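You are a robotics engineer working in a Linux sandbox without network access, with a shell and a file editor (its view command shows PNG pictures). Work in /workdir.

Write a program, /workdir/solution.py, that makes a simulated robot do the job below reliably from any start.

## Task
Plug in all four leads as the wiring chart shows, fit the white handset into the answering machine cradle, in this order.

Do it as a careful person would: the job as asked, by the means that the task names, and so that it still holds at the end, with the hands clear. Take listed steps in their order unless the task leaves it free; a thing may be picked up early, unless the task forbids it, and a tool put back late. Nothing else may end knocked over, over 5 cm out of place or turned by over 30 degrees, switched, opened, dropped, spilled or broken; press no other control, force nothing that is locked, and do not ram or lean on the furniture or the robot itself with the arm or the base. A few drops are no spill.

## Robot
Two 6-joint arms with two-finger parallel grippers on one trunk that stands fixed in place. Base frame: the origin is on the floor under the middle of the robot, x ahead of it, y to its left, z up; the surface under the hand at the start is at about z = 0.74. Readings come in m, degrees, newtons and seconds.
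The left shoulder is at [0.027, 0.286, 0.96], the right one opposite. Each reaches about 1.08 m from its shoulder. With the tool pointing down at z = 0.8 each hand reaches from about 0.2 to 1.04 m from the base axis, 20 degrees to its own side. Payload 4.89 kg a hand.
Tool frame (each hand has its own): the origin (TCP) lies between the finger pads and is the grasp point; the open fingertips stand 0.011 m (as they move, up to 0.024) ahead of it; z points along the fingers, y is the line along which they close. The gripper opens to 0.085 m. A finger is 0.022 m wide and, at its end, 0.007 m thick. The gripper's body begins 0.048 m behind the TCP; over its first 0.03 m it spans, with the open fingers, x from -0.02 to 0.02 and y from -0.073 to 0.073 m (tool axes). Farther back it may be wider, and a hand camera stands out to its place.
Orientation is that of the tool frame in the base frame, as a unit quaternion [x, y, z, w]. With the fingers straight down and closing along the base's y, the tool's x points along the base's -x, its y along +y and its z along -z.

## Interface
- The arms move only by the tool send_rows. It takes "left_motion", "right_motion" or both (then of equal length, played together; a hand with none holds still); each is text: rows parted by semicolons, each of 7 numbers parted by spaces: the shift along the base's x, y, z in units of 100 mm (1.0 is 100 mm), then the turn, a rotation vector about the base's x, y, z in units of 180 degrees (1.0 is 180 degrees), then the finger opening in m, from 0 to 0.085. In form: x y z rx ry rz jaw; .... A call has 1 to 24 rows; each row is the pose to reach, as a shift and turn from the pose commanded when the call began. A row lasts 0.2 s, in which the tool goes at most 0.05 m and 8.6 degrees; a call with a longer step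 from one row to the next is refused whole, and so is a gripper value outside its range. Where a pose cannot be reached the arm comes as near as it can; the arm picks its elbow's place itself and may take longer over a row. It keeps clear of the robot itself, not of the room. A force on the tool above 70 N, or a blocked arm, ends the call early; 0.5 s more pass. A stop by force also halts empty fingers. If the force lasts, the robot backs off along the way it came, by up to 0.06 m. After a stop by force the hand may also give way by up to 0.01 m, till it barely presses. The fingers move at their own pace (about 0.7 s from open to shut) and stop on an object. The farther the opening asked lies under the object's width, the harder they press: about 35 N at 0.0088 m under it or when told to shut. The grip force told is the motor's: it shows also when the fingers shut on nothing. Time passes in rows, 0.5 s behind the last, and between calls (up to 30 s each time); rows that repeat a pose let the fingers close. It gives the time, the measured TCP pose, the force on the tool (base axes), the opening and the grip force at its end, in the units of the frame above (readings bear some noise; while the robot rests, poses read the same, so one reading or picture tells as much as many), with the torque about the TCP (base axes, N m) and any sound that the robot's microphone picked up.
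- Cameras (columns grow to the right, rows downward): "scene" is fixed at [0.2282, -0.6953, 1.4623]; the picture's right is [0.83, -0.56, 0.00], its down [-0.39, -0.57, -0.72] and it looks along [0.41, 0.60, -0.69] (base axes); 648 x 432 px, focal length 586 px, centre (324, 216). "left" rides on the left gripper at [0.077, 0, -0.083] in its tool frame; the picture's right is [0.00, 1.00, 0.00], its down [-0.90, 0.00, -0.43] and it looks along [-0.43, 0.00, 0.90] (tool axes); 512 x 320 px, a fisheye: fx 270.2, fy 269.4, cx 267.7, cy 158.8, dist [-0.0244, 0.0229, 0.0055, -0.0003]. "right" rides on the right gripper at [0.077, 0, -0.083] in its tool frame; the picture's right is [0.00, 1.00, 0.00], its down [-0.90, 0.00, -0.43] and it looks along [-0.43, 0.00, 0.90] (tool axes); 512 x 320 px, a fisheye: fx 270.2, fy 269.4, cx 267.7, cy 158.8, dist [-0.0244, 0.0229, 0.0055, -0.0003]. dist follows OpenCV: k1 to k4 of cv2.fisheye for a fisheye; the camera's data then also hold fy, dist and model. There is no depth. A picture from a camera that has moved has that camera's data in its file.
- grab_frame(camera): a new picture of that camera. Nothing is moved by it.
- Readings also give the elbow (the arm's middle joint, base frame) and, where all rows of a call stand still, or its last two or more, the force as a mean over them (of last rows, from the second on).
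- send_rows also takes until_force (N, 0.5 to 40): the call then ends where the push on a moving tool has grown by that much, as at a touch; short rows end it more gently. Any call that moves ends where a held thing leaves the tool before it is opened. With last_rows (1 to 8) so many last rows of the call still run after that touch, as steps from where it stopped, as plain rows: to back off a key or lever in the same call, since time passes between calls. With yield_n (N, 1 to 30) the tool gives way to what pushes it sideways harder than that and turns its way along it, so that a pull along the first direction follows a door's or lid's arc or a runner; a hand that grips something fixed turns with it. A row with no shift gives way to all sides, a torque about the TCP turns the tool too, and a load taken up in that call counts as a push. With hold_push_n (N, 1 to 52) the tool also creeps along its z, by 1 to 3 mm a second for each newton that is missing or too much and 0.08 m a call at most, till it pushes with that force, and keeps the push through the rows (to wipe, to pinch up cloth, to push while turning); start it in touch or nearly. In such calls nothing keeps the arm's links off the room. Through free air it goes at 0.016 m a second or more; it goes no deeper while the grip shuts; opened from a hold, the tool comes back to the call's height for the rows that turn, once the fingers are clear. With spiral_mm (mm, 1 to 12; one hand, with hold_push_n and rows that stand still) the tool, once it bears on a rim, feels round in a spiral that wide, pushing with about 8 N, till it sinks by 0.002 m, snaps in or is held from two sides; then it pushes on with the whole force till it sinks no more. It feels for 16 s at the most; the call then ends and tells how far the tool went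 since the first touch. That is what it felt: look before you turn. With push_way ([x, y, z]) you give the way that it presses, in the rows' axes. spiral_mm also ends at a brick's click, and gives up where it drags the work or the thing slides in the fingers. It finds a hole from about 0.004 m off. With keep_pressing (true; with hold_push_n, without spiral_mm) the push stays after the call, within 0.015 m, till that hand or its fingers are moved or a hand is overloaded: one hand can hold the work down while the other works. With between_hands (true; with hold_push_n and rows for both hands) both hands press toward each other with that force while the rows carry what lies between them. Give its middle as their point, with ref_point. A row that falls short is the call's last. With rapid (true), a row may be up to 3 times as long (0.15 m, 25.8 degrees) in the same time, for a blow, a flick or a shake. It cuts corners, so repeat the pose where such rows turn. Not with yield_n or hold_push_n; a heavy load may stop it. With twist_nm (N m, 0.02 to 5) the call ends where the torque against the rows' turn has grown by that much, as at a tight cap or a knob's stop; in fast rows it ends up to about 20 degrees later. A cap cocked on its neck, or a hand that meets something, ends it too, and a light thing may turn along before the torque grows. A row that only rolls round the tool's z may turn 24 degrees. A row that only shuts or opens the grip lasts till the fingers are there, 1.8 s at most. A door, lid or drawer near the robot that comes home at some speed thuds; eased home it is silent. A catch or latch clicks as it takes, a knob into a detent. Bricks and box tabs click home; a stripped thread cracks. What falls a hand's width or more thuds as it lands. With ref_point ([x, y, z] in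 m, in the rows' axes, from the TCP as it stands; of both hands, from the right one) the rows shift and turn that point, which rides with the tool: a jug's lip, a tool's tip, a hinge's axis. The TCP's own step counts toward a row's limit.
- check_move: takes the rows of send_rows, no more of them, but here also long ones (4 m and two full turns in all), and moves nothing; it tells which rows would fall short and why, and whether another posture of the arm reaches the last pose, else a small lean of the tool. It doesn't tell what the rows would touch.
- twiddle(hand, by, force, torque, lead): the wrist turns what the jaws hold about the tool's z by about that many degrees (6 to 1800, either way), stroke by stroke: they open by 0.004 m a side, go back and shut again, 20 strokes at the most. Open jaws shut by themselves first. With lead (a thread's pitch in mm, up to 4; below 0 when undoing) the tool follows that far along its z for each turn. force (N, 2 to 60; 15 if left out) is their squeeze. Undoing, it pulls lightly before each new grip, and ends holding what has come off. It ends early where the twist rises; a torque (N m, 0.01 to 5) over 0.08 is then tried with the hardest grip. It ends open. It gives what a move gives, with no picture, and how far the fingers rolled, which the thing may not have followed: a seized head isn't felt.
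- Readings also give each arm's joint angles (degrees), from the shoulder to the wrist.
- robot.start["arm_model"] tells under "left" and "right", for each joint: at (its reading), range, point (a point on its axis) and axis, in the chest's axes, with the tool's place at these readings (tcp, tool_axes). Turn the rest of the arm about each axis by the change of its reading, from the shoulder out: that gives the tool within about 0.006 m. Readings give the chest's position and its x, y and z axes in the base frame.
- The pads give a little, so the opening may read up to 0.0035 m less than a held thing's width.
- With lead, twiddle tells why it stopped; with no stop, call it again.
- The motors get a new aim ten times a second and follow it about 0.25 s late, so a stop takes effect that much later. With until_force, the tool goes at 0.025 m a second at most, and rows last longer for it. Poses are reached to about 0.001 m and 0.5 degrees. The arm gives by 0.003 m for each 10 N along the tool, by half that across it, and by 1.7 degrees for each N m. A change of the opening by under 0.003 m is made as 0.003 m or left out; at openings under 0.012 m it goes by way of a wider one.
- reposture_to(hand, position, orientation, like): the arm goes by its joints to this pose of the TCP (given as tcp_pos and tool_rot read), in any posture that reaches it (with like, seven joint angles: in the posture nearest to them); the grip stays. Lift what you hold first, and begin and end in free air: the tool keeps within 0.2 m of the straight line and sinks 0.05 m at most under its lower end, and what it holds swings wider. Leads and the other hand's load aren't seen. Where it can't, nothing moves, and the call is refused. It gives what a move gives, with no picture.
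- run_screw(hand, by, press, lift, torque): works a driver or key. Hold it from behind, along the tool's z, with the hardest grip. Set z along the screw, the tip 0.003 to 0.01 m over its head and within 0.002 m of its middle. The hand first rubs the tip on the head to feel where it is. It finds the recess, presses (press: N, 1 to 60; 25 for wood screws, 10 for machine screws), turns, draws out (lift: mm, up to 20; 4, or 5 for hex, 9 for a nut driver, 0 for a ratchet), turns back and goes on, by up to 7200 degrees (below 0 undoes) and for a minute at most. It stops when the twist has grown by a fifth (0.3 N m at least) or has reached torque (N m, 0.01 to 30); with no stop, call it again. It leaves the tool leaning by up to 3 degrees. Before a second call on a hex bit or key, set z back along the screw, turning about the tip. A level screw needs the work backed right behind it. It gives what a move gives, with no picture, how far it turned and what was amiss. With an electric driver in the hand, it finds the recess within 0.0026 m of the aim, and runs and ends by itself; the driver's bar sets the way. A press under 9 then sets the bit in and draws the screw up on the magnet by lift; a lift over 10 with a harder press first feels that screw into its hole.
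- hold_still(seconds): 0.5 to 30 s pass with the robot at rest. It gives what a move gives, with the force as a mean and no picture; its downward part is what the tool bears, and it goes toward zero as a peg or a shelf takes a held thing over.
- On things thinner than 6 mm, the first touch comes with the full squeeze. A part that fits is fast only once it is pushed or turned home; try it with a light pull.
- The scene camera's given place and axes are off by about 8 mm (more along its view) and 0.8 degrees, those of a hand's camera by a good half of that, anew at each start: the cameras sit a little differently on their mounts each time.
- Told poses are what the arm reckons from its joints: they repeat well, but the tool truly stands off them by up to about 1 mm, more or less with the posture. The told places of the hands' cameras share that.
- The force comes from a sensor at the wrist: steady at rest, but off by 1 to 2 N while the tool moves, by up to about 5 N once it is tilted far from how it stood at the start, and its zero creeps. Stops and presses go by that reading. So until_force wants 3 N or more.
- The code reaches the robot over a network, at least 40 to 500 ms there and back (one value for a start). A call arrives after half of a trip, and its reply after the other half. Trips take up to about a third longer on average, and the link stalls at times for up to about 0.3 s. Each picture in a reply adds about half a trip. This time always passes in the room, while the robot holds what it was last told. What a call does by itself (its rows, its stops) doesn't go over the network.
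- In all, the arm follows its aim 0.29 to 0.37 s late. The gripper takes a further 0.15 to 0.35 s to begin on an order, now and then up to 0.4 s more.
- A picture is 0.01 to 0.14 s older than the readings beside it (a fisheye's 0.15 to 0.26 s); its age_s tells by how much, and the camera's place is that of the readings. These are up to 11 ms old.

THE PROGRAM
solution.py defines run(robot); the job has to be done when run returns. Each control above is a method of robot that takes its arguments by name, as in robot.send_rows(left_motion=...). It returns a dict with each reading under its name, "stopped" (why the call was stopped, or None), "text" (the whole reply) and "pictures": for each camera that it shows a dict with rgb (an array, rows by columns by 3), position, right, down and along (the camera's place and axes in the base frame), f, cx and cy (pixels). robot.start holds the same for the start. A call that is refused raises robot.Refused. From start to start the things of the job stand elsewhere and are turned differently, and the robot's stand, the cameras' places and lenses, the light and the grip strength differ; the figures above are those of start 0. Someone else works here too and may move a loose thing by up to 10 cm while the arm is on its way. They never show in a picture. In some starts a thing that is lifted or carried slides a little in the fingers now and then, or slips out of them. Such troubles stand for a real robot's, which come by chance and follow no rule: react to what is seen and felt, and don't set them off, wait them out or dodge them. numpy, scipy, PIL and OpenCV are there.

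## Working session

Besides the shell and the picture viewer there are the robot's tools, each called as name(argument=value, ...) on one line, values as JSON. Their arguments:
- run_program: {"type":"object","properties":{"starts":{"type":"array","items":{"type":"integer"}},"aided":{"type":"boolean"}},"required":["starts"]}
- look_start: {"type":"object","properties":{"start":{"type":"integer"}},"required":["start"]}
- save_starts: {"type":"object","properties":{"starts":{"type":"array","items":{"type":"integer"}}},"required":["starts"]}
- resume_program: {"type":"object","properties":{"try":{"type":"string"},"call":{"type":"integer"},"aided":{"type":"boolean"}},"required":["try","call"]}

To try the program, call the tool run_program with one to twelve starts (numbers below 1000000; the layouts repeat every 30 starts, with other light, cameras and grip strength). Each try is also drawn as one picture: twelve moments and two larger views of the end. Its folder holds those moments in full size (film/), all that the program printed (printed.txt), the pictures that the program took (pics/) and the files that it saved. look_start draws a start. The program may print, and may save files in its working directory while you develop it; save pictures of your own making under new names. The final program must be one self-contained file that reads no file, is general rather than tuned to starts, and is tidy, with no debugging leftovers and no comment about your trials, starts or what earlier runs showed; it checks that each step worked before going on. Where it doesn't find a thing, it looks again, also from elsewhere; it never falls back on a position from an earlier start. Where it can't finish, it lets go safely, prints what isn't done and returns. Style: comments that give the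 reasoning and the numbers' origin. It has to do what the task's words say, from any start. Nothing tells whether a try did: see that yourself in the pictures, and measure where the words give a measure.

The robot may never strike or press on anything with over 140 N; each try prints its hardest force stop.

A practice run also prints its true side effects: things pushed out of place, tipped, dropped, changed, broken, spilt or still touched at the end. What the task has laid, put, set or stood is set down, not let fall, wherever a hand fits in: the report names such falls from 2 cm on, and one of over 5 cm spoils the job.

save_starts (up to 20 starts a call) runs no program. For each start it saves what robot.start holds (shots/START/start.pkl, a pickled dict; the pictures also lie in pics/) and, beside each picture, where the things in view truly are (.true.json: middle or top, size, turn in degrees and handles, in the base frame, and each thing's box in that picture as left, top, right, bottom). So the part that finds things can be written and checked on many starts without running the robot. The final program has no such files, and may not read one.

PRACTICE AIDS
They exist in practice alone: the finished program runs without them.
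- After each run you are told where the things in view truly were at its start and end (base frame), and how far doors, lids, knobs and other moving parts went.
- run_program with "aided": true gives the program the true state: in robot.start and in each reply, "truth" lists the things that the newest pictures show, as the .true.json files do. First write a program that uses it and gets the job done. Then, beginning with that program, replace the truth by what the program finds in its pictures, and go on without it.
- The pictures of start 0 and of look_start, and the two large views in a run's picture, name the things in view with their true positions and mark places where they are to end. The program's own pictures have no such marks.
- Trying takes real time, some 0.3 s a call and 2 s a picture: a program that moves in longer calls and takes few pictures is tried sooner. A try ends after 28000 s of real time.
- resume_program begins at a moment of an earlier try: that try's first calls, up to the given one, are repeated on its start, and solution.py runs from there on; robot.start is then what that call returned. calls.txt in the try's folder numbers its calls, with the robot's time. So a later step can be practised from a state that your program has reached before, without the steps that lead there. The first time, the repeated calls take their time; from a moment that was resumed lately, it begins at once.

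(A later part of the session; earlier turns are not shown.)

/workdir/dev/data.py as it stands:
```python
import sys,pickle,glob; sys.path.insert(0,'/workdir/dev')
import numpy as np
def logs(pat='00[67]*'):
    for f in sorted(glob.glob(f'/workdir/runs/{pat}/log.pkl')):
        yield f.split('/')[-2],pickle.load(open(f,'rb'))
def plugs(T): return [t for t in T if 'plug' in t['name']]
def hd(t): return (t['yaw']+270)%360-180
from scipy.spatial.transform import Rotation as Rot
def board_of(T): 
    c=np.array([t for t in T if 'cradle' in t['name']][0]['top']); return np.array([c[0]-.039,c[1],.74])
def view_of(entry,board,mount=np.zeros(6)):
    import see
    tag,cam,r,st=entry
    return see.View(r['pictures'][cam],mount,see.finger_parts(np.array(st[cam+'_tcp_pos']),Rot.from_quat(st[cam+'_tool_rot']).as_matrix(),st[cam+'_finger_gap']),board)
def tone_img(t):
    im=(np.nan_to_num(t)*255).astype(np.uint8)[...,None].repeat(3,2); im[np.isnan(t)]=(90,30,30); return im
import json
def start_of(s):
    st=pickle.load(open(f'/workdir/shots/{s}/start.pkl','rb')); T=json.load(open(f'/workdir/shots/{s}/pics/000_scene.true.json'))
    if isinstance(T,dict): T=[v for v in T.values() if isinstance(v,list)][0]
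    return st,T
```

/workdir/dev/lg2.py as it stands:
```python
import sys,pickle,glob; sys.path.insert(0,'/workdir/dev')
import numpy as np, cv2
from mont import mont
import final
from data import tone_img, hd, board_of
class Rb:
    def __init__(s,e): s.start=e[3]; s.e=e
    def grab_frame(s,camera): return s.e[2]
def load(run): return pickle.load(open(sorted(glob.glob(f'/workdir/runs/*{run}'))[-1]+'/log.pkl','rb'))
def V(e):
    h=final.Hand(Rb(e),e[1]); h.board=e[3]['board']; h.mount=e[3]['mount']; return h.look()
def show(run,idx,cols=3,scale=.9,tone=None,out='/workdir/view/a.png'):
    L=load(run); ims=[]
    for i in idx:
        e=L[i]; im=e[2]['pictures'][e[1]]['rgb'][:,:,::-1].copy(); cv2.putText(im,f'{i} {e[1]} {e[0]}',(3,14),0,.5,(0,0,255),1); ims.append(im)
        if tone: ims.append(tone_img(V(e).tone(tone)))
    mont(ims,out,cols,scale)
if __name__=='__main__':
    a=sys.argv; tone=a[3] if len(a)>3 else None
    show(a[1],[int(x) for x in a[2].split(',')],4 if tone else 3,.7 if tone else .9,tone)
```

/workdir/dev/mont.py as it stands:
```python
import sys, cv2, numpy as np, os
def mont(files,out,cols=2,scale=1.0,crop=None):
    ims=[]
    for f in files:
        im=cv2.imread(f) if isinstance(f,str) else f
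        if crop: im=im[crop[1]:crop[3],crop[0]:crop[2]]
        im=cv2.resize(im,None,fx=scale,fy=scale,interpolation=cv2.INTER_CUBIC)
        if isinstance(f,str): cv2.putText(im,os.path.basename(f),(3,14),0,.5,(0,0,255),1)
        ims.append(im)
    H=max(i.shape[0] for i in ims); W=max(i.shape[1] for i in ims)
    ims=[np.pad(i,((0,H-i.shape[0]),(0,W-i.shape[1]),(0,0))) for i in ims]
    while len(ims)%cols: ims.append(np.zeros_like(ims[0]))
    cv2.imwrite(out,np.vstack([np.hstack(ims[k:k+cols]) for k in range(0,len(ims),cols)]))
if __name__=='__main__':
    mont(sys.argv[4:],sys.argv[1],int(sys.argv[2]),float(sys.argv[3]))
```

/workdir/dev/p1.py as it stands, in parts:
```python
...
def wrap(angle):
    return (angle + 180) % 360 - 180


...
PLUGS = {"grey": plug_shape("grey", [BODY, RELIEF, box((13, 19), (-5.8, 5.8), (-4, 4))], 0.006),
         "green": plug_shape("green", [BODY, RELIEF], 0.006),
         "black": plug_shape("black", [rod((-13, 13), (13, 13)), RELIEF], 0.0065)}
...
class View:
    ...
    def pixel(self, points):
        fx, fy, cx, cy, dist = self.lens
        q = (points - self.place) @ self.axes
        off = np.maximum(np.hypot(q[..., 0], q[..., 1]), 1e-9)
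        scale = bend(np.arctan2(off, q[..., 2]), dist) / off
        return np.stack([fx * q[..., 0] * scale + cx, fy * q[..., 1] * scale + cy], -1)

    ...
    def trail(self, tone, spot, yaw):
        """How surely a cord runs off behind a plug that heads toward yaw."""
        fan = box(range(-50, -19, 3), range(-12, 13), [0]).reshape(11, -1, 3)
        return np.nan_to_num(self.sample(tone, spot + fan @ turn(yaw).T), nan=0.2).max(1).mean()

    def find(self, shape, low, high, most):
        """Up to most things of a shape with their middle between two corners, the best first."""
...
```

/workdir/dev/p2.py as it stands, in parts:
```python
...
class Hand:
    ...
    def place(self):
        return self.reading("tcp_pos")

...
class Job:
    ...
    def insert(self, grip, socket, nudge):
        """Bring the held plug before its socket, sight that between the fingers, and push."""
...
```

View /workdir/view/a.png

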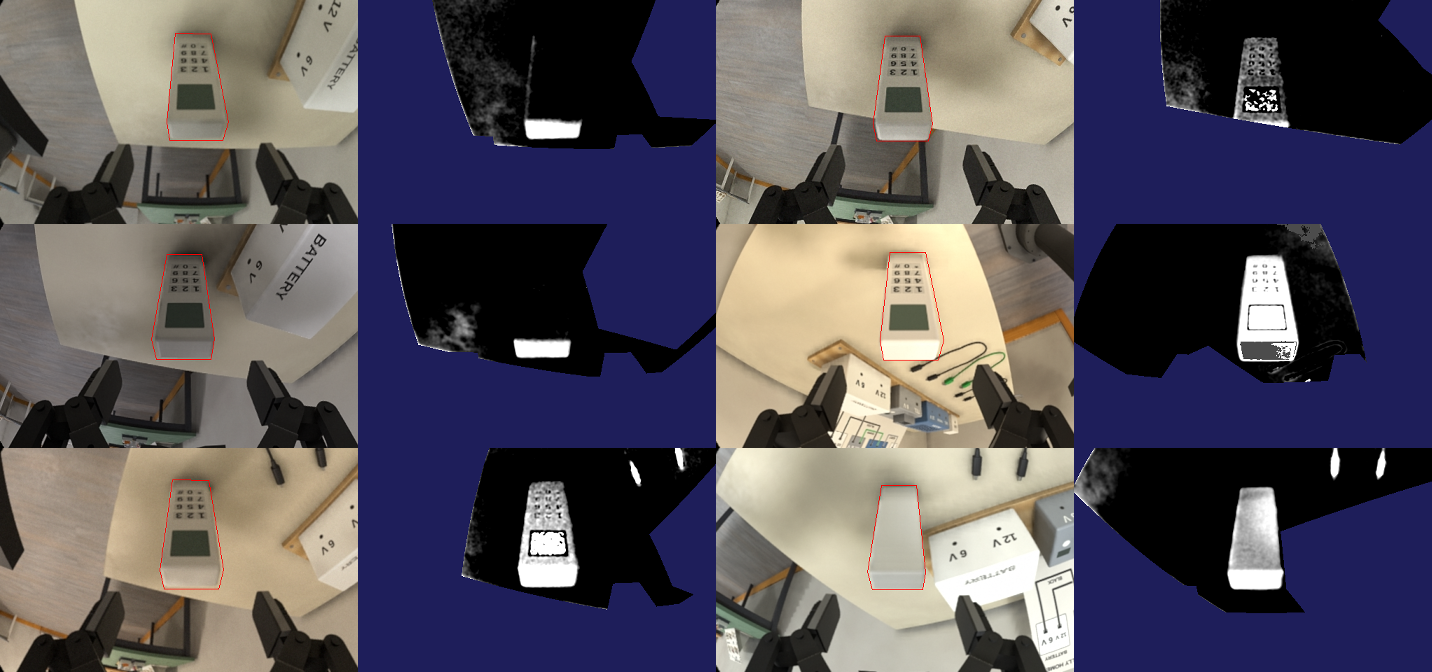

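```bash
cd /workdir; echo 63; grep -n -m1 -A200 ">> connect \[machine" runs/011_start63/trace.txt | grep -E "(<< (next_end|look_again|grasp_plug|find)|      T|grasp_plug \[-)" | cut -d- -f2- | cut -c1-190 | sed -n 14,40p; echo 64;  grep -E "^(<< (next_end|grasp_plug|insert|loose|free|lay)|>> (connect|press|make)|      T)|left the tool|its limit" runs/011_start64/trace.txt | cut -c1-230 | head -64
```

```text
63
    c188 t325.7 r grasp_plug [-0.1962 -0.1791  0.7667] -28 15 F [0.3, 0.7, 0.4] gap 0.0125 
<< grasp_plug Grip(tw0,h0.0202,True)
      T bla(-0.128,-0.128,0.746,-92,90) bla(-0.047,-0.053,0.787,0,90)
      T bla(-0.124,-0.129,0.746,-107,90) bla(-0.015,-0.052,0.788,0,91)
<< find [black(-0.1232,-0.1287,-107,s0.98),black(-0.0912,-0.3063,-180,s0.92),black(-0.1038,-0.0349,-20,s0.33)]
<< next_end [black(-0.0912,-0.3063,-180,s0.92),battery 6 V,[]]
    c200 t353.5 r grasp_plug [-0.0616 -0.3067  0.8948] 0 10 F [0.3, 0.2, 0.4] gap 0.0238 
<< find []
<< look_again None
<< grasp_plug None
<< find [black(-0.1230,-0.1284,-107,s0.98),black(-0.0913,-0.3073,-179,s0.92),black(-0.1041,-0.0348,-22,s0.39)]
<< next_end [black(-0.0913,-0.3073,-179,s0.92),battery 6 V,[]]
    c204 t359.5 r grasp_plug [-0.0614 -0.3072  0.8953] 1 10 F [0.1, 1.1, 0.2] gap 0.0244 
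<< find []
<< look_again None
<< grasp_plug None
<< find [black(-0.1225,-0.1285,-107,s0.98),black(-0.0909,-0.3066,180,s0.92),black(-0.1046,-0.0345,-21,s0.35)]
<< next_end [black(-0.0909,-0.3066,180,s0.92),battery 6 V,[]]
    c208 t365.6 r grasp_plug [-0.061  -0.3071  0.8947] 0 10 F [0.7, -0.1, 0.0] gap 0.0241 
<< find []
<< look_again None
<< grasp_plug None
<< find [black(-0.1233,-0.1289,-107,s0.98),black(-0.0917,-0.3067,180,s0.91),black(-0.1047,-0.0347,-21,s0.38)]
<< next_end [black(-0.0917,-0.3067,180,s0.91),battery 6 V,[]]
    c212 t371.8 r grasp_plug [-0.0614 -0.3071  0.8947] -0 10 F [0.0, 0.5, -0.3] gap 0.0238 
<< find []
<< look_again None
64
      T T gre(-0.108,0.404,0.746,-35,90) gre(-0.149,0.345,0.746,-35,90) grn(-0.059,0.028,0.746,-13,90) grn(-0.075,-0.042,0.746,-13,90) bla(-0.100,0.281,0.746,13,90) bla(-0.083,0.211,0.746,13,90) bla(-0.123,-0.100,0.746,13,90) bla(
      T whi(-0.121,-0.461,0.814,0,0)
>> connect [LINE]
<< loose_plugs [grey(-0.1072,0.4057,-34,s0.92),grey(-0.1478,0.3456,-35,s0.95)]
<< next_end [grey(-0.1478,0.3456,-35,s0.95),DSL,[]]
<< grasp_plug Grip(tw0,h0.0212,True)
    c66 t105.0 l carry_plug [-0.1489  0.3445  0.8302] -33 15 F [-0.4, 0.7, -0.4] gap 0.0 ['stopped in row 3 (left hand): the held thing left the tool']
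<< free_spot [-0.084,0.326,0]
<< lay_plug False
      T gre(-0.144,0.338,0.746,-35,90)
<< loose_plugs [grey(-0.1077,0.4056,-34,s0.91),grey(-0.1429,0.3384,-34,s0.95)]
<< next_end [grey(-0.1429,0.3384,-34,s0.95),DSL,[]]
<< grasp_plug Grip(tw0,h0.0213,True)
      T gre(-0.093,0.401,0.746,30,90) gre(-0.045,0.265,0.788,0,90)
<< insert True
      T gre(-0.091,0.401,0.746,39,90) gre(-0.013,0.265,0.788,0,91)
<< loose_plugs [grey(-0.0909,0.3993,38,s0.94)]
<< next_end [grey(-0.0909,0.3993,38,s0.94),LINE,[]]
<< grasp_plug Grip(tw0,h0.0211,True)
      T gre(-0.044,0.390,0.789,1,90)
<< insert True
>> make_room_for_green []
      T gre(-0.015,0.390,0.788,0,91)
<< loose_plugs [black(-0.0809,0.2115,14,s0.97),black(-0.1208,-0.1002,13,s0.97)]
<< grasp_plug Grip(tw0,h0.0208,True)
<< lay_plug True
>> connect [PHONE]
      T bla(-0.085,0.211,0.746,13,90) bla(-0.220,0.189,0.747,19,89) bla(-0.200,-0.027,0.746,-42,90)
<< loose_plugs [green(-0.0588,0.0284,-13,s0.97),green(-0.0745,-0.0422,-13,s0.98)]
<< next_end [green(-0.0588,0.0284,-13,s0.97),PHONE,[]]
<< grasp_plug Grip(tw0,h0.0212,True)
      T grn(-0.044,0.194,0.789,0,90) grn(-0.072,-0.038,0.746,-50,90)
<< insert True
      T grn(-0.013,0.195,0.788,0,91) grn(-0.073,-0.032,0.746,-58,90)
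<< loose_plugs [green(-0.0712,-0.0311,-57,s0.97)]
<< next_end [green(-0.0712,-0.0311,-57,s0.97),TEL,[]]
<< grasp_plug Grip(tw0,h0.0214,True)
      T grn(-0.013,0.195,0.788,1,91) grn(-0.044,0.011,0.789,0,90)
<< insert True
>> connect [machine 6 V]
      T grn(-0.013,0.194,0.788,1,91) grn(-0.013,0.011,0.788,0,90)
<< loose_plugs [black(-0.1985,-0.0270,-41,s0.97),black(-0.0855,-0.5227,-83,s0.92)]
<< next_end [black(-0.1985,-0.0270,-41,s0.97),machine 6 V,[]]
<< grasp_plug Grip(tw0,h0.0201,True)
      T bla(-0.084,0.210,0.746,14,90) bla(-0.223,0.192,0.747,68,90) bla(-0.046,-0.052,0.787,0,90)
<< insert True
      T bla(-0.084,0.211,0.746,15,90) bla(-0.224,0.191,0.747,94,89) bla(-0.015,-0.052,0.788,0,91)
<< loose_plugs [black(-0.0857,-0.5219,-83,s0.93)]
<< next_end [black(-0.0857,-0.5219,-83,s0.93),battery 6 V,[]]
<< grasp_plug None
<< loose_plugs [black(-0.0860,-0.5164,96,s0.93)]
<< next_end [black(-0.0860,-0.5164,96,s0.93),battery 6 V,[]]
      T whi(-0.110,-0.461,0.815,1,9)
<< grasp_plug None
      T whi(-0.121,-0.461,0.814,1,0)
<< loose_plugs [black(-0.0864,-0.5168,96,s0.93)]
<< next_end [black(-0.0864,-0.5168,96,s0.93),battery 6 V,[]]
      T whi(-0.110,-0.462,0.815,2,9)
<< grasp_plug None
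      T whi(-0.122,-0.462,0.814,2,0)
<< loose_plugs [black(-0.0869,-0.5233,-82,s0.94)]
<< next_end [black(-0.0869,-0.5233,-82,s0.94),battery 6 V,[]]
<< grasp_plug None
<< loose_plugs [black(-0.0870,-0.5239,-82,s0.93)]
```

```bash
cd /workdir; cat > dev/tfp.py <<'E'
import sys; sys.path.insert(0,'/workdir/dev')
from lg2 import *; from final import *; from data import plugs
import collections
S=collections.defaultdict(list); ims=[]
for d in sorted(glob.glob('/workdir/runs/'+sys.argv[1]+'*')):
    L=load(d.split('/')[-1]); n=0
    for i,e in enumerate(L):
        if e[0]!='loose_plugs': continue
        n+=1
        if n>11: break
        v=V(e); y=v.place[1]-v.board[1]
        for col in PLUGS:
            P=[t for t in plugs(e[2]['truth']) if col in t['name'] and t['centre'][2]<.775 and abs(t['centre'][1]-v.place[1])<.24]
            if not P and col!='black': continue
            tone=v.tone(col); F=v.find(PLUGS[col],v.board+[-.3,y-.25,0],v.board+[-.022,y+.25,0],6)
            for f in F:
                if f.score<.5: continue
                allp=[t for t in plugs(e[2]['truth']) if col in t['name']]
                ok=any(np.linalg.norm(f.centre[:2]-t['centre'][:2])<.012 and abs(wrap(f.yaw-hd(t)))<25 for t in allp)
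                S[col,ok].append((round(float(f.score),2),round(float(v.trail(tone,f.centre,f.yaw)),2),d[-2:],i))
            for t in P:
                sc=max([f.score for f in F if np.linalg.norm(f.centre[:2]-t['centre'][:2])<.012],default=0)
                if sc<.72:
                    u=v.pixel(np.array(t['centre'])); im=cv2.getRectSubPix(v.rgb[:,:,::-1].copy(),(80,80),tuple(u)); im=cv2.resize(im,None,fx=2.2,fy=2.2); cv2.putText(im,f'{d[-2:]} {i} {sc:.2f}',(3,14),0,.5,(0,0,255),1); ims.append(im)
for k in sorted(S):
    a=S[k]; print(k,len(a),sorted(a,key=lambda r:r[1])[:6] if k[1] else sorted(a)[::-1][:22])
mont(ims[:40],'/workdir/view/a.png',8,1)
E
time python dev/tfp.py 011
```

```text
('black', False) 16 [(0.93, 0.44, '64', 51), (0.93, 0.26, '79', 28), (0.92, 0.45, '63', 64), (0.92, 0.44, '63', 58), (0.92, 0.43, '64', 46), (0.92, 0.43, '63', 66), (0.92, 0.43, '63', 62), (0.91, 0.45, '63', 68), (0.91, 0.44, '63', 70), (0.78, 0.36, '67', 68), (0.73, 0.44, '70', 49), (0.68, 0.41, '67', 45), (0.67, 1.0, '66', 43), (0.62, 0.95, '62', 29), (0.52, 0.98, '67', 64), (0.51, 1.0, '62', 22)]
('black', True) 238 [(0.99, 0.49, '68', 49), (0.99, 0.6, '62', 36), (0.98, 0.63, '62', 40), (0.98, 0.67, '65', 41), (0.98, 0.71, '63', 66), (0.98, 0.71, '63', 68)]
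('green', False) 4 [(0.71, 0.28, '61', 37), (0.64, 0.3, '70', 30), (0.55, 0.38, '60', 39), (0.51, 0.38, '60', 35)]
('green', True) 62 [(0.95, 0.61, '70', 30), (0.96, 0.63, '60', 32), (0.96, 0.64, '65', 30), (0.96, 0.66, '70', 30), (0.95, 0.67, '79', 32), (0.95, 0.68, '79', 32)]
('grey', False) 1 [(0.54, 0.49, '64', 29)]
('grey', True) 40 [(0.9, 0.52, '79', 24), (0.9, 0.63, '60', 28), (0.91, 0.63, '62', 29), (0.91, 0.63, '65', 26), (0.92, 0.65, '69', 22), (0.92, 0.65, '69', 26)]
real	0m50.529s
user	0m49.076s
sys	0m0.633s
```

View /workdir/view/a.png

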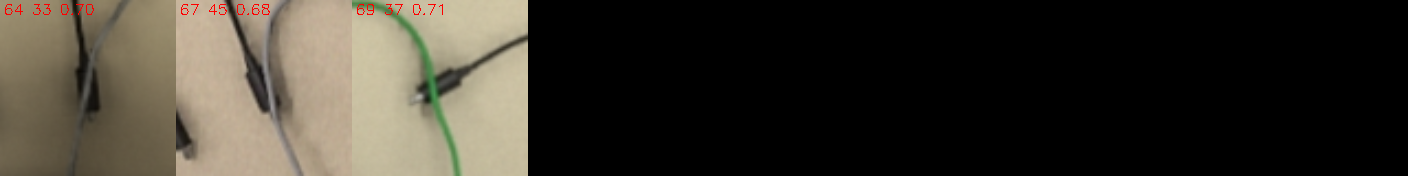

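```bash
cd /workdir; grep -n -B9 -A3 -E "c311 |c329 " runs/011_start64/trace.txt | cut -d- -f2- | cut -c1-210; python dev/lg2.py 011_start64 $(grep -B6 -E "c311 |c329 " runs/011_start64/trace.txt | grep " pic" | awk '{print substr($2,4)}' | paste -sd,),46,51
```

```text
    c307 t587.0 r loose_plugs [-0.1502 -0.1401  1.    ] 0 -0 F [0.3, -0.6, 0.1] gap 0.0848 
    c308 pic93 loose_plugs
<< find [black(-0.0147,-0.1388,-41,s0.59),black(-0.0200,-0.1667,176,s0.49),black(-0.0235,-0.2011,-152,s0.40),black(-0.0479,-0.0890,99,s0.25),black(-0.0479,-0.0663,76,s0.17)]
    c309 t589.9 r loose_plugs [-0.1495 -0.3399  0.9995] 0 0 F [0.4, -0.6, 0.0] gap 0.0848 
    c310 pic94 loose_plugs
<< find [black(-0.0871,-0.5182,97,s0.93),black(-0.0209,-0.1395,178,s0.41),black(-0.0392,-0.2079,-176,s0.31),black(-0.0608,-0.1936,-80,s0.25)]
<< loose_plugs [black(-0.0871,-0.5182,97,s0.93)]
<< next_end [black(-0.0871,-0.5182,97,s0.93),battery 6 V,[]]
>> grasp_plug [black(-0.0871,-0.5182,97,s0.93),[0.7238, -0.179, 0.7874]]
0.0902 -0.489   0.8986] 97 10 F [0.7, 0.0, 4.2] gap 0.0264 ['stopped in row 17 (right hand): the held thing left the tool']
    c312 pic95 look_again
      T whi(-0.112,-0.461,0.815,2,8)
<< find []
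-
    c325 t626.5 r loose_plugs [-0.1499 -0.1397  0.9997] -0 -0 F [0.9, -0.6, 0.4] gap 0.0851 
    c326 pic102 loose_plugs
<< find [black(-0.0166,-0.1375,134,s0.54),black(-0.0206,-0.1669,175,s0.48),black(-0.0240,-0.2006,22,s0.44),black(-0.0364,-0.2053,-167,s0.37),black(-0.0432,-0.1068,-69,s0.30),black(-0.0483,-0.0897,102,s0.27)]
    c327 t629.4 r loose_plugs [-0.1499 -0.3401  1.0003] 0 -0 F [0.4, -0.7, -0.1] gap 0.0851 
    c328 pic103 loose_plugs
<< find [black(-0.0873,-0.5181,98,s0.94),black(-0.0164,-0.1317,115,s0.51),black(-0.0443,-0.2076,177,s0.32)]
<< loose_plugs [black(-0.0873,-0.5181,98,s0.94)]
<< next_end [black(-0.0873,-0.5181,98,s0.94),battery 6 V,[]]
>> grasp_plug [black(-0.0873,-0.5181,98,s0.94),[0.7238, -0.179, 0.7874]]
0.091  -0.4885  0.911 ] 98 10 F [-0.2, -0.2, 4.3] gap 0.024 ['stops so far: 1, the hardest at 70 N', 'stopped in row 17 (right hand): the force on the tool passed its limit at 70 N (the readings are from after 
    c330 pic104 look_again
      T whi(-0.121,-0.462,0.814,2,0)
<< find []
```

View /workdir/view/a.png

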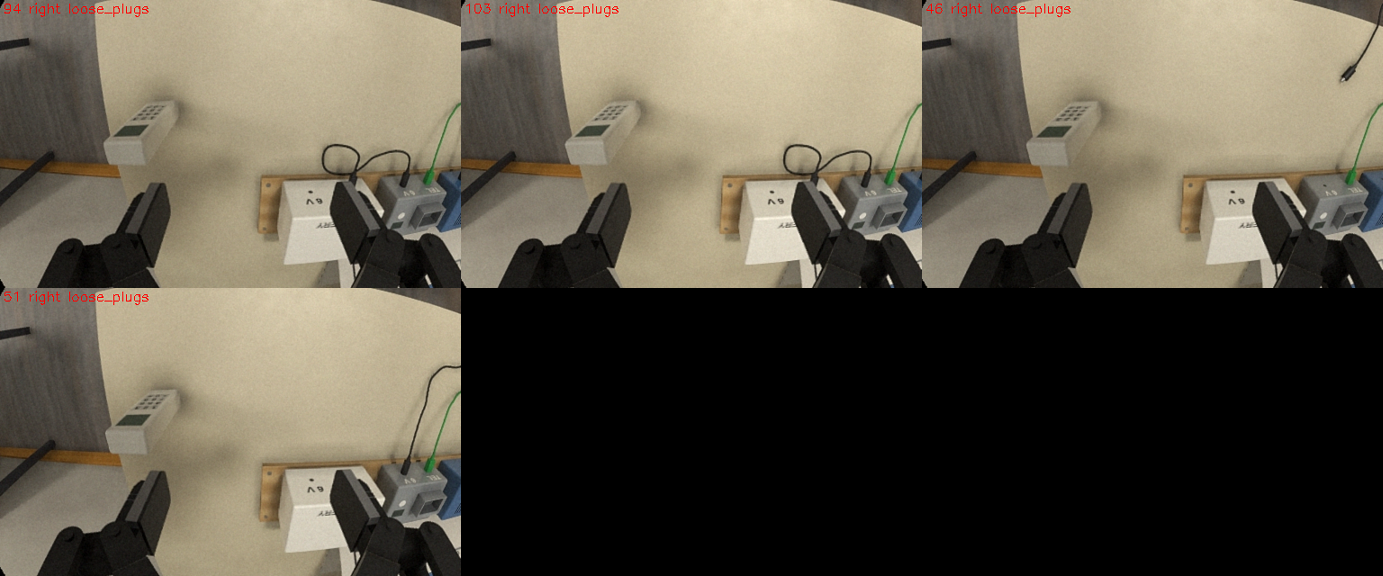

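```bash
cd /workdir && cat dev/build.sh && wc -l dev/p1.py dev/p2.py dev/tail.py && cat dev/p1.py
```

```text
#!/bin/bash
cd /workdir
cat dev/p1.py dev/p2.py > dev/final.py
if [ "$1" = final ]; then cp dev/final.py solution.py; else cat dev/final.py dev/tail.py $1 > solution.py; fi
python -m py_compile solution.py && wc -l solution.py && awk 'length>100{print FILENAME": "FNR}' dev/final.py
  421 dev/p1.py
  642 dev/p2.py
   77 dev/tail.py
 1140 total
"""Plug in the four leads as the wiring chart shows, then fit the handset into its cradle.

The devices sit on one fixed board that stands square to the robot. Its eight sockets serve as a
calibration target: a few pictures give both the board's place and each hand camera's true mount.
Plugs and handset are then found by fitting their outlines to the pictures.

Lengths are in m and angles in degrees, unless a comment says otherwise. Places "from the board"
start on the table, in the plane of the devices' front faces, level with the cradle's middle.
Sizes of things and colour limits are measured from the robot's own pictures and finger readings.
"""
from collections import namedtuple
from functools import cached_property, lru_cache
from itertools import cycle, product

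import cv2
import numpy as np
from scipy.optimize import least_squares
from scipy.spatial import ConvexHull
from scipy.spatial.transform import Rotation


# ------------------------------------------------------------------------------------ geometry

def wrap(angle):
    return (angle + 180) % 360 - 180


def turn(yaw, pitch=0.0, roll=0.0):
    """Axes of a thing whose x heads toward yaw, with its nose pitched up."""
    return Rotation.from_euler("ZYX", [yaw, -pitch, roll], degrees=True).as_matrix()


def heading(yaw):
    return turn(yaw)[:, 0]


def box(x, y, z):
    """Every combination of these coordinates, given in mm, as points in m."""
    return np.array(list(product(x, y, z)), float) / 1000


def rod(*rings):
    """Hull points of a round part along x, from its (x, diameter) rings in mm, in m."""
    around = np.linspace(0, 2 * np.pi, 12, endpoint=False)
    return np.array([(x, d / 2 * np.cos(a), d / 2 * np.sin(a))
                     for x, d in rings for a in around]) / 1000


def ramp(values, low, high):
    return np.clip((values - low) / (high - low), 0, 1)


# ---------------------------------------------------------------------- the things of the job

TABLE = 0.74
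UP = np.array([0.0, 0.0, 1.0])

# From the board: the table top's corners, and what covers it (the devices, the chart's stand).
TABLE_TOP = np.array([[-0.298, -0.567], [0.40, 0.72]])
BOARD = [box((-2, 135), (-282, 442), (0, 112)), box((130, 420), (-140, 310), (0, 130))]
ROUTER_MIDDLE = np.array([0.058, 0.193, 0.051])
CRADLE_FLOOR = np.array([0.040, 0.0, 0.084])
CRADLE_DEPTH = 0.026

# Each socket's y from the board and its form; all lie at one height.
SOCKETS = {"LINE": (0.390, "square"), "DSL": (0.265, "square"),
           "PHONE": (0.195, "square"), "router 12 V": (0.125, "round"),
           "TEL": (0.012, "square"), "machine 6 V": (-0.052, "round"),
           "battery 12 V": (-0.165, "round"), "battery 6 V": (-0.235, "round")}
SOCKET_HEIGHT = 0.048

# The wiring chart: each lead's colour, its sockets from left to right, and the y from the board
# at which to begin looking for it. Of the black leads the left, longer one carries the 12 V.
Lead = namedtuple("Lead", "colour sockets home")
GREY = Lead("grey", ("LINE", "DSL"), 0.36)
GREEN = Lead("green", ("PHONE", "TEL"), 0.04)
SIX_VOLT = Lead("black", ("machine 6 V", "battery 6 V"), -0.14)
TWELVE_VOLT = Lead("black", ("router 12 V", "battery 12 V"), 0.18)

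# A shape has convex parts round its middle, which lies at a height over the table. A coarse
# search tries it on a grid (step) with weighted probe points, and keeps finds some way apart.
Shape = namedtuple("Shape", "colour parts height probes weights step apart")
Thing = namedtuple("Thing", "shape centre yaw score")


def plug_shape(colour, parts, height):
    """A plug pointing along x: its colour on body and cord, but not beside or ahead of them."""
    groups = [(box((-9, 0, 9), (-4, 0, 4), [0]), 0.7), (box((-18, -23, -30), [0], [0]), 0.3),
              (box((-8, 0, 8), (-14, 14), [0]), -0.5), (box([-23], (-9, 9), [0]), -0.3),
              (box([34], [0], [0]), -0.15)]
    weights = np.concatenate([np.full(len(points), sum_ / len(points)) for points, sum_ in groups])
    probes = np.vstack([points for points, _ in groups])
    return Shape(colour, parts, height, probes, weights, 0.002, 0.018)


def block_shape(colour, size, height, step=0.005, apart=0.03):
    """A block of this size in mm, probed about every 35 mm just inside its faces."""
    probes = box(*[np.linspace(-0.42 * s, 0.42 * s, 2 + round(s / 35)) for s in size])
    return Shape(colour, [box(*[(-s / 2, s / 2) for s in size])], height,
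                 probes, np.full(len(probes), 1 / len(probes)), step, apart)


RELIEF, BODY = rod((-25, 6), (-13, 8)), box((-13, 13), (-7.5, 7.5), (-6, 6))
PLUGS = {"grey": plug_shape("grey", [BODY, RELIEF, box((13, 19), (-5.8, 5.8), (-4, 4))], 0.006),
         "green": plug_shape("green", [BODY, RELIEF], 0.006),
         "black": plug_shape("black", [rod((-13, 13), (13, 13)), RELIEF], 0.0065)}
ROUTER = block_shape("blue", (110, 210, 78), ROUTER_MIDDLE[2], step=0.01, apart=0.08)

# The handset standing (its keypad faces -x, its display is near the top) or lying along x.
STANDING = block_shape("white", (28, 48, 148), 0.074)
FLAT = block_shape("white", (148, 48, 28), 0.014)
ON_EDGE = block_shape("white", (148, 28, 48), 0.024)
FRONT = box([-14], range(-20, 21), range(-52, 66)).reshape(41, -1, 3)
DISPLAY = box([-14], range(-10, 11, 2), range(38, 54, 2)).reshape(11, -1, 3)


def socket_place(board, name):
    return board + [0, SOCKETS[name][0], SOCKET_HEIGHT]


def width(shape):
    """What the fingers span when they take a thing from its sides."""
    return np.ptp(shape.parts[0][:, 1])


# -------------------------------------------------------------------------------------- seeing

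def bend(angle, dist):
    """OpenCV's fisheye law: the radius, in focal lengths, of a ray at this angle (radians)."""
    return angle * np.polyval([*dist[::-1], 1], angle ** 2)


@lru_cache
def lens_rays(shape, fx, fy, cx, cy, dist):
    """The direction of every pixel in the camera's axes."""
    rows, columns = np.indices(shape)
    x, y = (columns - cx) / fx, (rows - cy) / fy
    radius = np.maximum(np.hypot(x, y), 1e-9)
    angles = np.linspace(0, 1.5, 600)
    angle = np.interp(radius, bend(angles, dist), angles)
    return np.dstack([x / radius * np.sin(angle), y / radius * np.sin(angle), np.cos(angle)])


class View:
    """A hand camera's picture, with the geometry and the colour measures that go with it."""

    def __init__(self, picture, mount, fingers, board):
        self.rgb = np.asarray(picture["rgb"])
        self.lens = (picture["f"], picture["fy"], picture["cx"], picture["cy"],
                     tuple(picture["dist"]))
        told = np.array([picture["right"], picture["down"], picture["along"]]).T
        self.told = np.array(picture["position"]), Rotation.from_matrix(told).as_matrix()
        self.fingers, self.board = fingers, board
        self.remount(mount)

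    def remount(self, mount):
        """Correct the told camera by a shift and a rotation vector in its own axes."""
        place, axes = self.told
        self.place = place + axes @ mount[:3]
        self.axes = axes @ Rotation.from_rotvec(mount[3:]).as_matrix()
        return self

    def pixel(self, points):
        fx, fy, cx, cy, dist = self.lens
        q = (points - self.place) @ self.axes
        off = np.maximum(np.hypot(q[..., 0], q[..., 1]), 1e-9)
        scale = bend(np.arctan2(off, q[..., 2]), dist) / off
        return np.stack([fx * q[..., 0] * scale + cx, fy * q[..., 1] * scale + cy], -1)

    def sample(self, image, points, smooth=cv2.INTER_LINEAR):
        """The image's values at a 2-D array of points; NaN outside the picture."""
        uv = self.pixel(points).astype(np.float32)
        batches = np.array_split(uv, len(uv) // 30000 + 1)  # remap takes 32766 rows at most
        return np.concatenate([cv2.remap(image, batch, None, smooth, borderValue=np.nan)
                               for batch in batches])

    def outline(self, parts, rays):
        """Each ray's distance in pixels from the outline of convex parts, below 0 inside."""
        distances = []
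        for points in parts:
            faces = ConvexHull(np.vstack([points - self.place, np.zeros(3)])).equations
            sides = faces[np.abs(faces[:, 3]) < 1e-9, :3]  # the faces through the camera
            distances.append((rays @ sides.T).max(-1) if len(sides) else np.ones(rays.shape[:-1]))
        return np.min(distances, 0) * self.lens[0]

    @cached_property
    def rays(self):
        return lens_rays(self.rgb.shape[:2], *self.lens) @ self.axes.T

    @cached_property
    def unhidden(self):
        """The pixels that the hand's own fingers leave free."""
        return self.outline(self.fingers, self.rays) > 0

    @cached_property
    def bare(self):
        """The pixels whose background is the bare table."""
        steps = (TABLE - self.place[2]) / np.minimum(self.rays[..., 2:], -1e-6)
        hits = (self.place + self.rays * steps - self.board)[..., :2]
        on_table = np.all((hits > TABLE_TOP[0]) & (hits < TABLE_TOP[1]), -1)
        beside_board = self.outline([part + self.board for part in BOARD], self.rays) > 0
        return on_table & beside_board & self.unhidden

    @cached_property
    def logs(self):
        """Log colours: their differences hold under any brightness. The 8 tames dark grain."""
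        return np.log(cv2.GaussianBlur(self.rgb.astype(np.float32), (0, 0), 0.7) + 8)

    @cached_property
    def brightness(self):
        return self.logs.mean(-1)

    def tone(self, colour):
        """How much each pixel looks like this colour, 0 to 1; NaN where that can't be told.

        Colours count from the beige table's own, which takes out the cast of light and camera.
        """
        red, green, blue = np.moveaxis(self.logs, -1, 0)
        valid = self.unhidden if colour == "blue" else self.bare
        burnt = self.rgb >= 250
        table = valid & ~burnt.any(-1)
        if table.sum() < 500:
            return np.full(red.shape, np.nan, np.float32)
        over_red = blue - red - np.median((blue - red)[table])
        over_green = blue - green - np.median((blue - green)[table])
        greenness = ramp(over_red / 2 - over_green, 0.15, 0.45)
        # A closing wider than a plug gives the brightness of the table round it, shadows and all.
        darkness = cv2.morphologyEx(cv2.blur(self.brightness, (9, 9)), cv2.MORPH_CLOSE,
                                    np.ones((45, 45))) - self.brightness
        if colour == "blue":
            tone = ramp(over_red, 0.35, 0.6)
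        elif colour == "green":
            tone = greenness
        elif colour == "black":  # a shadow is dark too, but keeps the table's colour
            tone = (ramp(darkness + 2 * np.minimum(over_red, 0.1), 0.35, 0.85)
                    * ramp(darkness, 0.3, 0.5) * (1 - greenness))
        elif colour == "grey":  # bluer than the table, and not as dark as black
            tone = (ramp(np.minimum(over_red, 1.2 * over_green), 0.04, 0.14)
                    * ramp(darkness, 0.75, 0.5) * ~burnt[..., 1])
        else:  # white is barely bluer than the table; the ramp lets the greenish display in
            paleness = np.minimum(over_red, 1.2 * over_green + ramp(over_red, 0.12, 0.2))
            tone = ramp(cv2.GaussianBlur(paleness, (0, 0), 1), 0.015, 0.07)
            tone = np.where(burnt[..., 1], np.where(self.rgb[..., 2] > 235, 1, 0.3), tone)
        return np.where(valid, tone, np.nan).astype(np.float32)

    def fit(self, tone, thing):
        """Slide and turn a thing on the table till its outline follows the tone.

        Its score is the tone inside the outline less the tone just outside, NaN if it is hidden.
        """
        def moved(x):  # x: shifts in mm, a turn, and the pixels by which blur swells the outline
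            return thing._replace(centre=thing.centre + np.r_[x[:2] / 1000, 0],
                                  yaw=wrap(thing.yaw + x[2]))

        def parts(x):
            shape, centre, yaw, _ = moved(x)
            return [centre + part @ turn(yaw).T for part in shape.parts]

        def surroundings(x):
            uv = self.pixel(np.vstack(parts(x)))
            left, top = np.maximum(uv.min(0) - 25, 0).astype(int)
            right, bottom = np.maximum(uv.max(0) + 26, 0).astype(int)
            rays = self.rays[top:bottom, left:right].reshape(-1, 3)
            return rays, tone[top:bottom, left:right].ravel(), self.outline(parts(x), rays)

        def misfit(x, rays, seen, reach):
            drawn = 0.5 - 0.5 * np.tanh((self.outline(parts(x), rays) - x[3]) * 4 / reach)
            return np.r_[drawn - seen, 0.01 * x, 0.3 * x[3]]

        x = np.zeros(4)
        # First a wide, soft edge that pulls from afar, then a sharp one (reaches in pixels).
        for reach in (8, 4) if thing.shape.colour in PLUGS else (14, 8, 4):
            rays, seen, distance = surroundings(x)
            near = (np.abs(distance) < reach) & ~np.isnan(seen)
            if near.sum() < 60:
                return thing._replace(score=np.nan)
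            x = least_squares(misfit, x, args=(rays[near], seen[near], reach), loss="soft_l1",
                              f_scale=0.3, x_scale=3, ftol=1e-3, max_nfev=15).x
        _, seen, distance = surroundings(x)
        inside, outside = seen[distance < -1], seen[(distance > 2) & (distance < 6)]
        if np.isfinite(inside).sum() <= inside.size / 2 or np.isnan(outside).all():
            return thing._replace(score=np.nan)
        return moved(x)._replace(score=np.nanmean(inside) - np.nanmean(outside))

    def trail(self, tone, spot, yaw):
        """How surely a cord runs off behind a plug that heads toward yaw."""
        fan = box(range(-50, -19, 3), range(-12, 13), [0]).reshape(11, -1, 3)
        return np.nan_to_num(self.sample(tone, spot + fan @ turn(yaw).T), nan=0.2).max(1).mean()

    def find(self, shape, low, high, most):
        """Up to most things of a shape with their middle between two corners, the best first."""
        tone = self.tone(shape.colour)
        xs, ys = [np.arange(low[k], high[k], shape.step) for k in (0, 1)]
        spots = np.stack(np.meshgrid(xs, ys, TABLE + shape.height), -1).reshape(-1, 1, 3)
        spots = spots[self.sample(cv2.dilate(np.nan_to_num(tone), None), spots)[:, 0] > 0.5]
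        if not len(spots):
            return []
        plug = shape.colour in PLUGS
        yaws = np.arange(-180, 180, 15) if plug else np.arange(-90, 90, 10)
        votes = np.array([
            np.nan_to_num(self.sample(tone, spots + shape.probes @ turn(yaw).T), nan=0.3)
            @ shape.weights for yaw in yaws])
        fitted = []
        while len(fitted) < most and votes.max() > 0.4:
            k, i = np.unravel_index(votes.argmax(), votes.shape)
            spot, yaw = spots[i, 0], yaws[k]
            votes[:, np.linalg.norm(spots[:, 0] - spot, axis=1) < shape.apart] = 0
            if plug and self.trail(tone, spot, yaw + 180) > self.trail(tone, spot, yaw):
                yaw += 180
            fitted.append(self.fit(tone, Thing(shape, spot, yaw, 0)))
        return distinct([thing for thing in fitted if thing.score > 0])

    def socket(self, board, name, reach, rim=0.004):
        """Where an empty socket shows in the plane of the faces, within reach of its place."""
        step = 0.00025
        centre, square = socket_place(board, name), SOCKETS[name][1] == "square"
        half = np.array([0.0065, 0.0046] if square else [0.0033, 0.0033])  # of the dark opening

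        def patch(margin):
            ny, nz = np.round((half + margin) / step)
            return step * np.stack(np.meshgrid(0, np.arange(-ny, ny + 1), np.arange(-nz, nz + 1),
                                               indexing="ij"), -1)[0]

        offsets = np.abs(patch(rim)[..., 1:])
        edge = (offsets - half).max(-1) if square else np.linalg.norm(offsets, axis=-1) - half[0]
        face = self.sample(self.rgb.max(2).astype(np.float32), centre + patch(rim + reach),
                           cv2.INTER_CUBIC)
        if np.isnan(face).any():
            return None
        match = cv2.matchTemplate(face, np.tanh(edge / 0.0007).astype(np.float32),
                                  cv2.TM_CCOEFF_NORMED)
        best = np.array(np.unravel_index(match.argmax(), match.shape))
        if match.max() < 0.85 or not np.all((best > 0) & (best < len(match) - 1)):
            return None
        return centre + np.r_[0, (best - len(match) // 2) * step]

    def seam(self, point):
        """The column, near this point's, about which the shut fingers are most symmetric."""
        u, v = self.pixel(point)

        def lopsidedness(column):
            strip = cv2.getRectSubPix(self.brightness, (37, 17), (column, v + 6))
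            return np.abs(strip - strip[:, ::-1]).mean()

        return min(u + np.arange(-20, 20, 0.1), key=lopsidedness)

    def shows_display(self, centre, axes):
        """Whether a handset in this pose has its dark display where it should be."""
        display, front = [self.sample(self.brightness, centre + points @ axes.T)
                          for points in (DISPLAY, FRONT)]
        return np.percentile(front[np.isfinite(front)], 70) - np.median(display) > 0.4

    def front_pattern(self, centre, axes, blur):
        """Keys and display of a handset in this pose, freed of shading, as a unit vector."""
        front = self.sample(self.brightness, centre + FRONT @ axes.T)
        front = np.nan_to_num(front, nan=np.median(self.brightness))
        pattern = cv2.GaussianBlur(front, (0, 0), blur) - cv2.GaussianBlur(front, (0, 0), 10)
        return pattern.ravel() / (np.linalg.norm(pattern) + 1e-9)

    def follow_front(self, reference, centre, axes):
        """The handset's true pose near this one, and how well its front then matches (1 at best).

        reference is an earlier view with the handset's pose in it.
        """
        pivot = np.array([0, 0, 0.046])  # about where the finger pads hold it

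        def pose(x):  # x: shifts in mm, then yaw, pitch and roll
            turned = axes @ turn(*x[3:])
            return centre + axes @ (pivot + x[:3] / 1000) - turned @ pivot, turned

        def misfit(x, blur):
            return self.front_pattern(*pose(x), blur) - wanted[blur]

        def slopes(x, blur):
            return np.array([misfit(x + step, blur) - misfit(x - step, blur)
                             for step in np.eye(6) / 4]).T * 2

        wanted = {blur: reference[0].front_pattern(*reference[1:], blur) for blur in (3, 1)}
        # Between flat pads a thing can only slide along them and pitch.
        slides = [np.array([dx, 0, dz, 0, pitch, 0], float) for dx, dz, pitch
                  in product(range(-12, 13, 4), range(-32, 5, 4), range(-16, 17, 4))]
        x = min(slides, key=lambda x: np.linalg.norm(misfit(x, 3)))
        for blur in wanted:
            x = least_squares(misfit, x, slopes, args=(blur,), max_nfev=20).x
        return *pose(x), self.front_pattern(*pose(x), 1) @ wanted[1]


def distinct(things):
    """The things, best first, without second finds of the same one."""
    kept = []
    for thing in sorted(things, key=lambda thing: -thing.score):
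        if all(np.linalg.norm(thing.centre - other.centre) > 0.012 for other in kept):
            kept.append(thing)
    return kept


def adjust(views, seam_point, board):
    """The camera's mount and the board's place that best explain the sockets in these views.

    The last view shows the shut fingers: their seam ties the camera sideways to the tool.
    Returns None where too few sockets agree.
    """
    seam_column = views[-1].seam(seam_point)

    def errors(x, sights):  # each over its spread: pixels, the mount's tolerances, table height
        return np.concatenate(
            [(view.remount(x[:6]).pixel(socket_place(x[6:], name)) - pixel) / 0.3
             for view, name, pixel in sights]
            + [[(views[-1].remount(x[:6]).pixel(seam_point)[0] - seam_column) / 0.1],
               x[:6] / [0.004, 0.004, 0.008, 0.008, 0.008, 0.008], [(x[8] - TABLE) / 0.001]])

    x = np.r_[np.zeros(6), board]
    for reach in (0.025, 0.008, 0.003):
        sights = [(view, name, view.pixel(seen)) for view in views for name in SOCKETS
                  if (seen := view.remount(x[:6]).socket(x[6:], name, reach)) is not None]
        fit = least_squares(errors, x, args=(sights,), loss="soft_l1", x_scale=0.001)
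        x = fit.x
    if len(sights) < 12 or np.median(np.abs(fit.fun)) > 1:
        return None
    return x[:6], x[6:]
```

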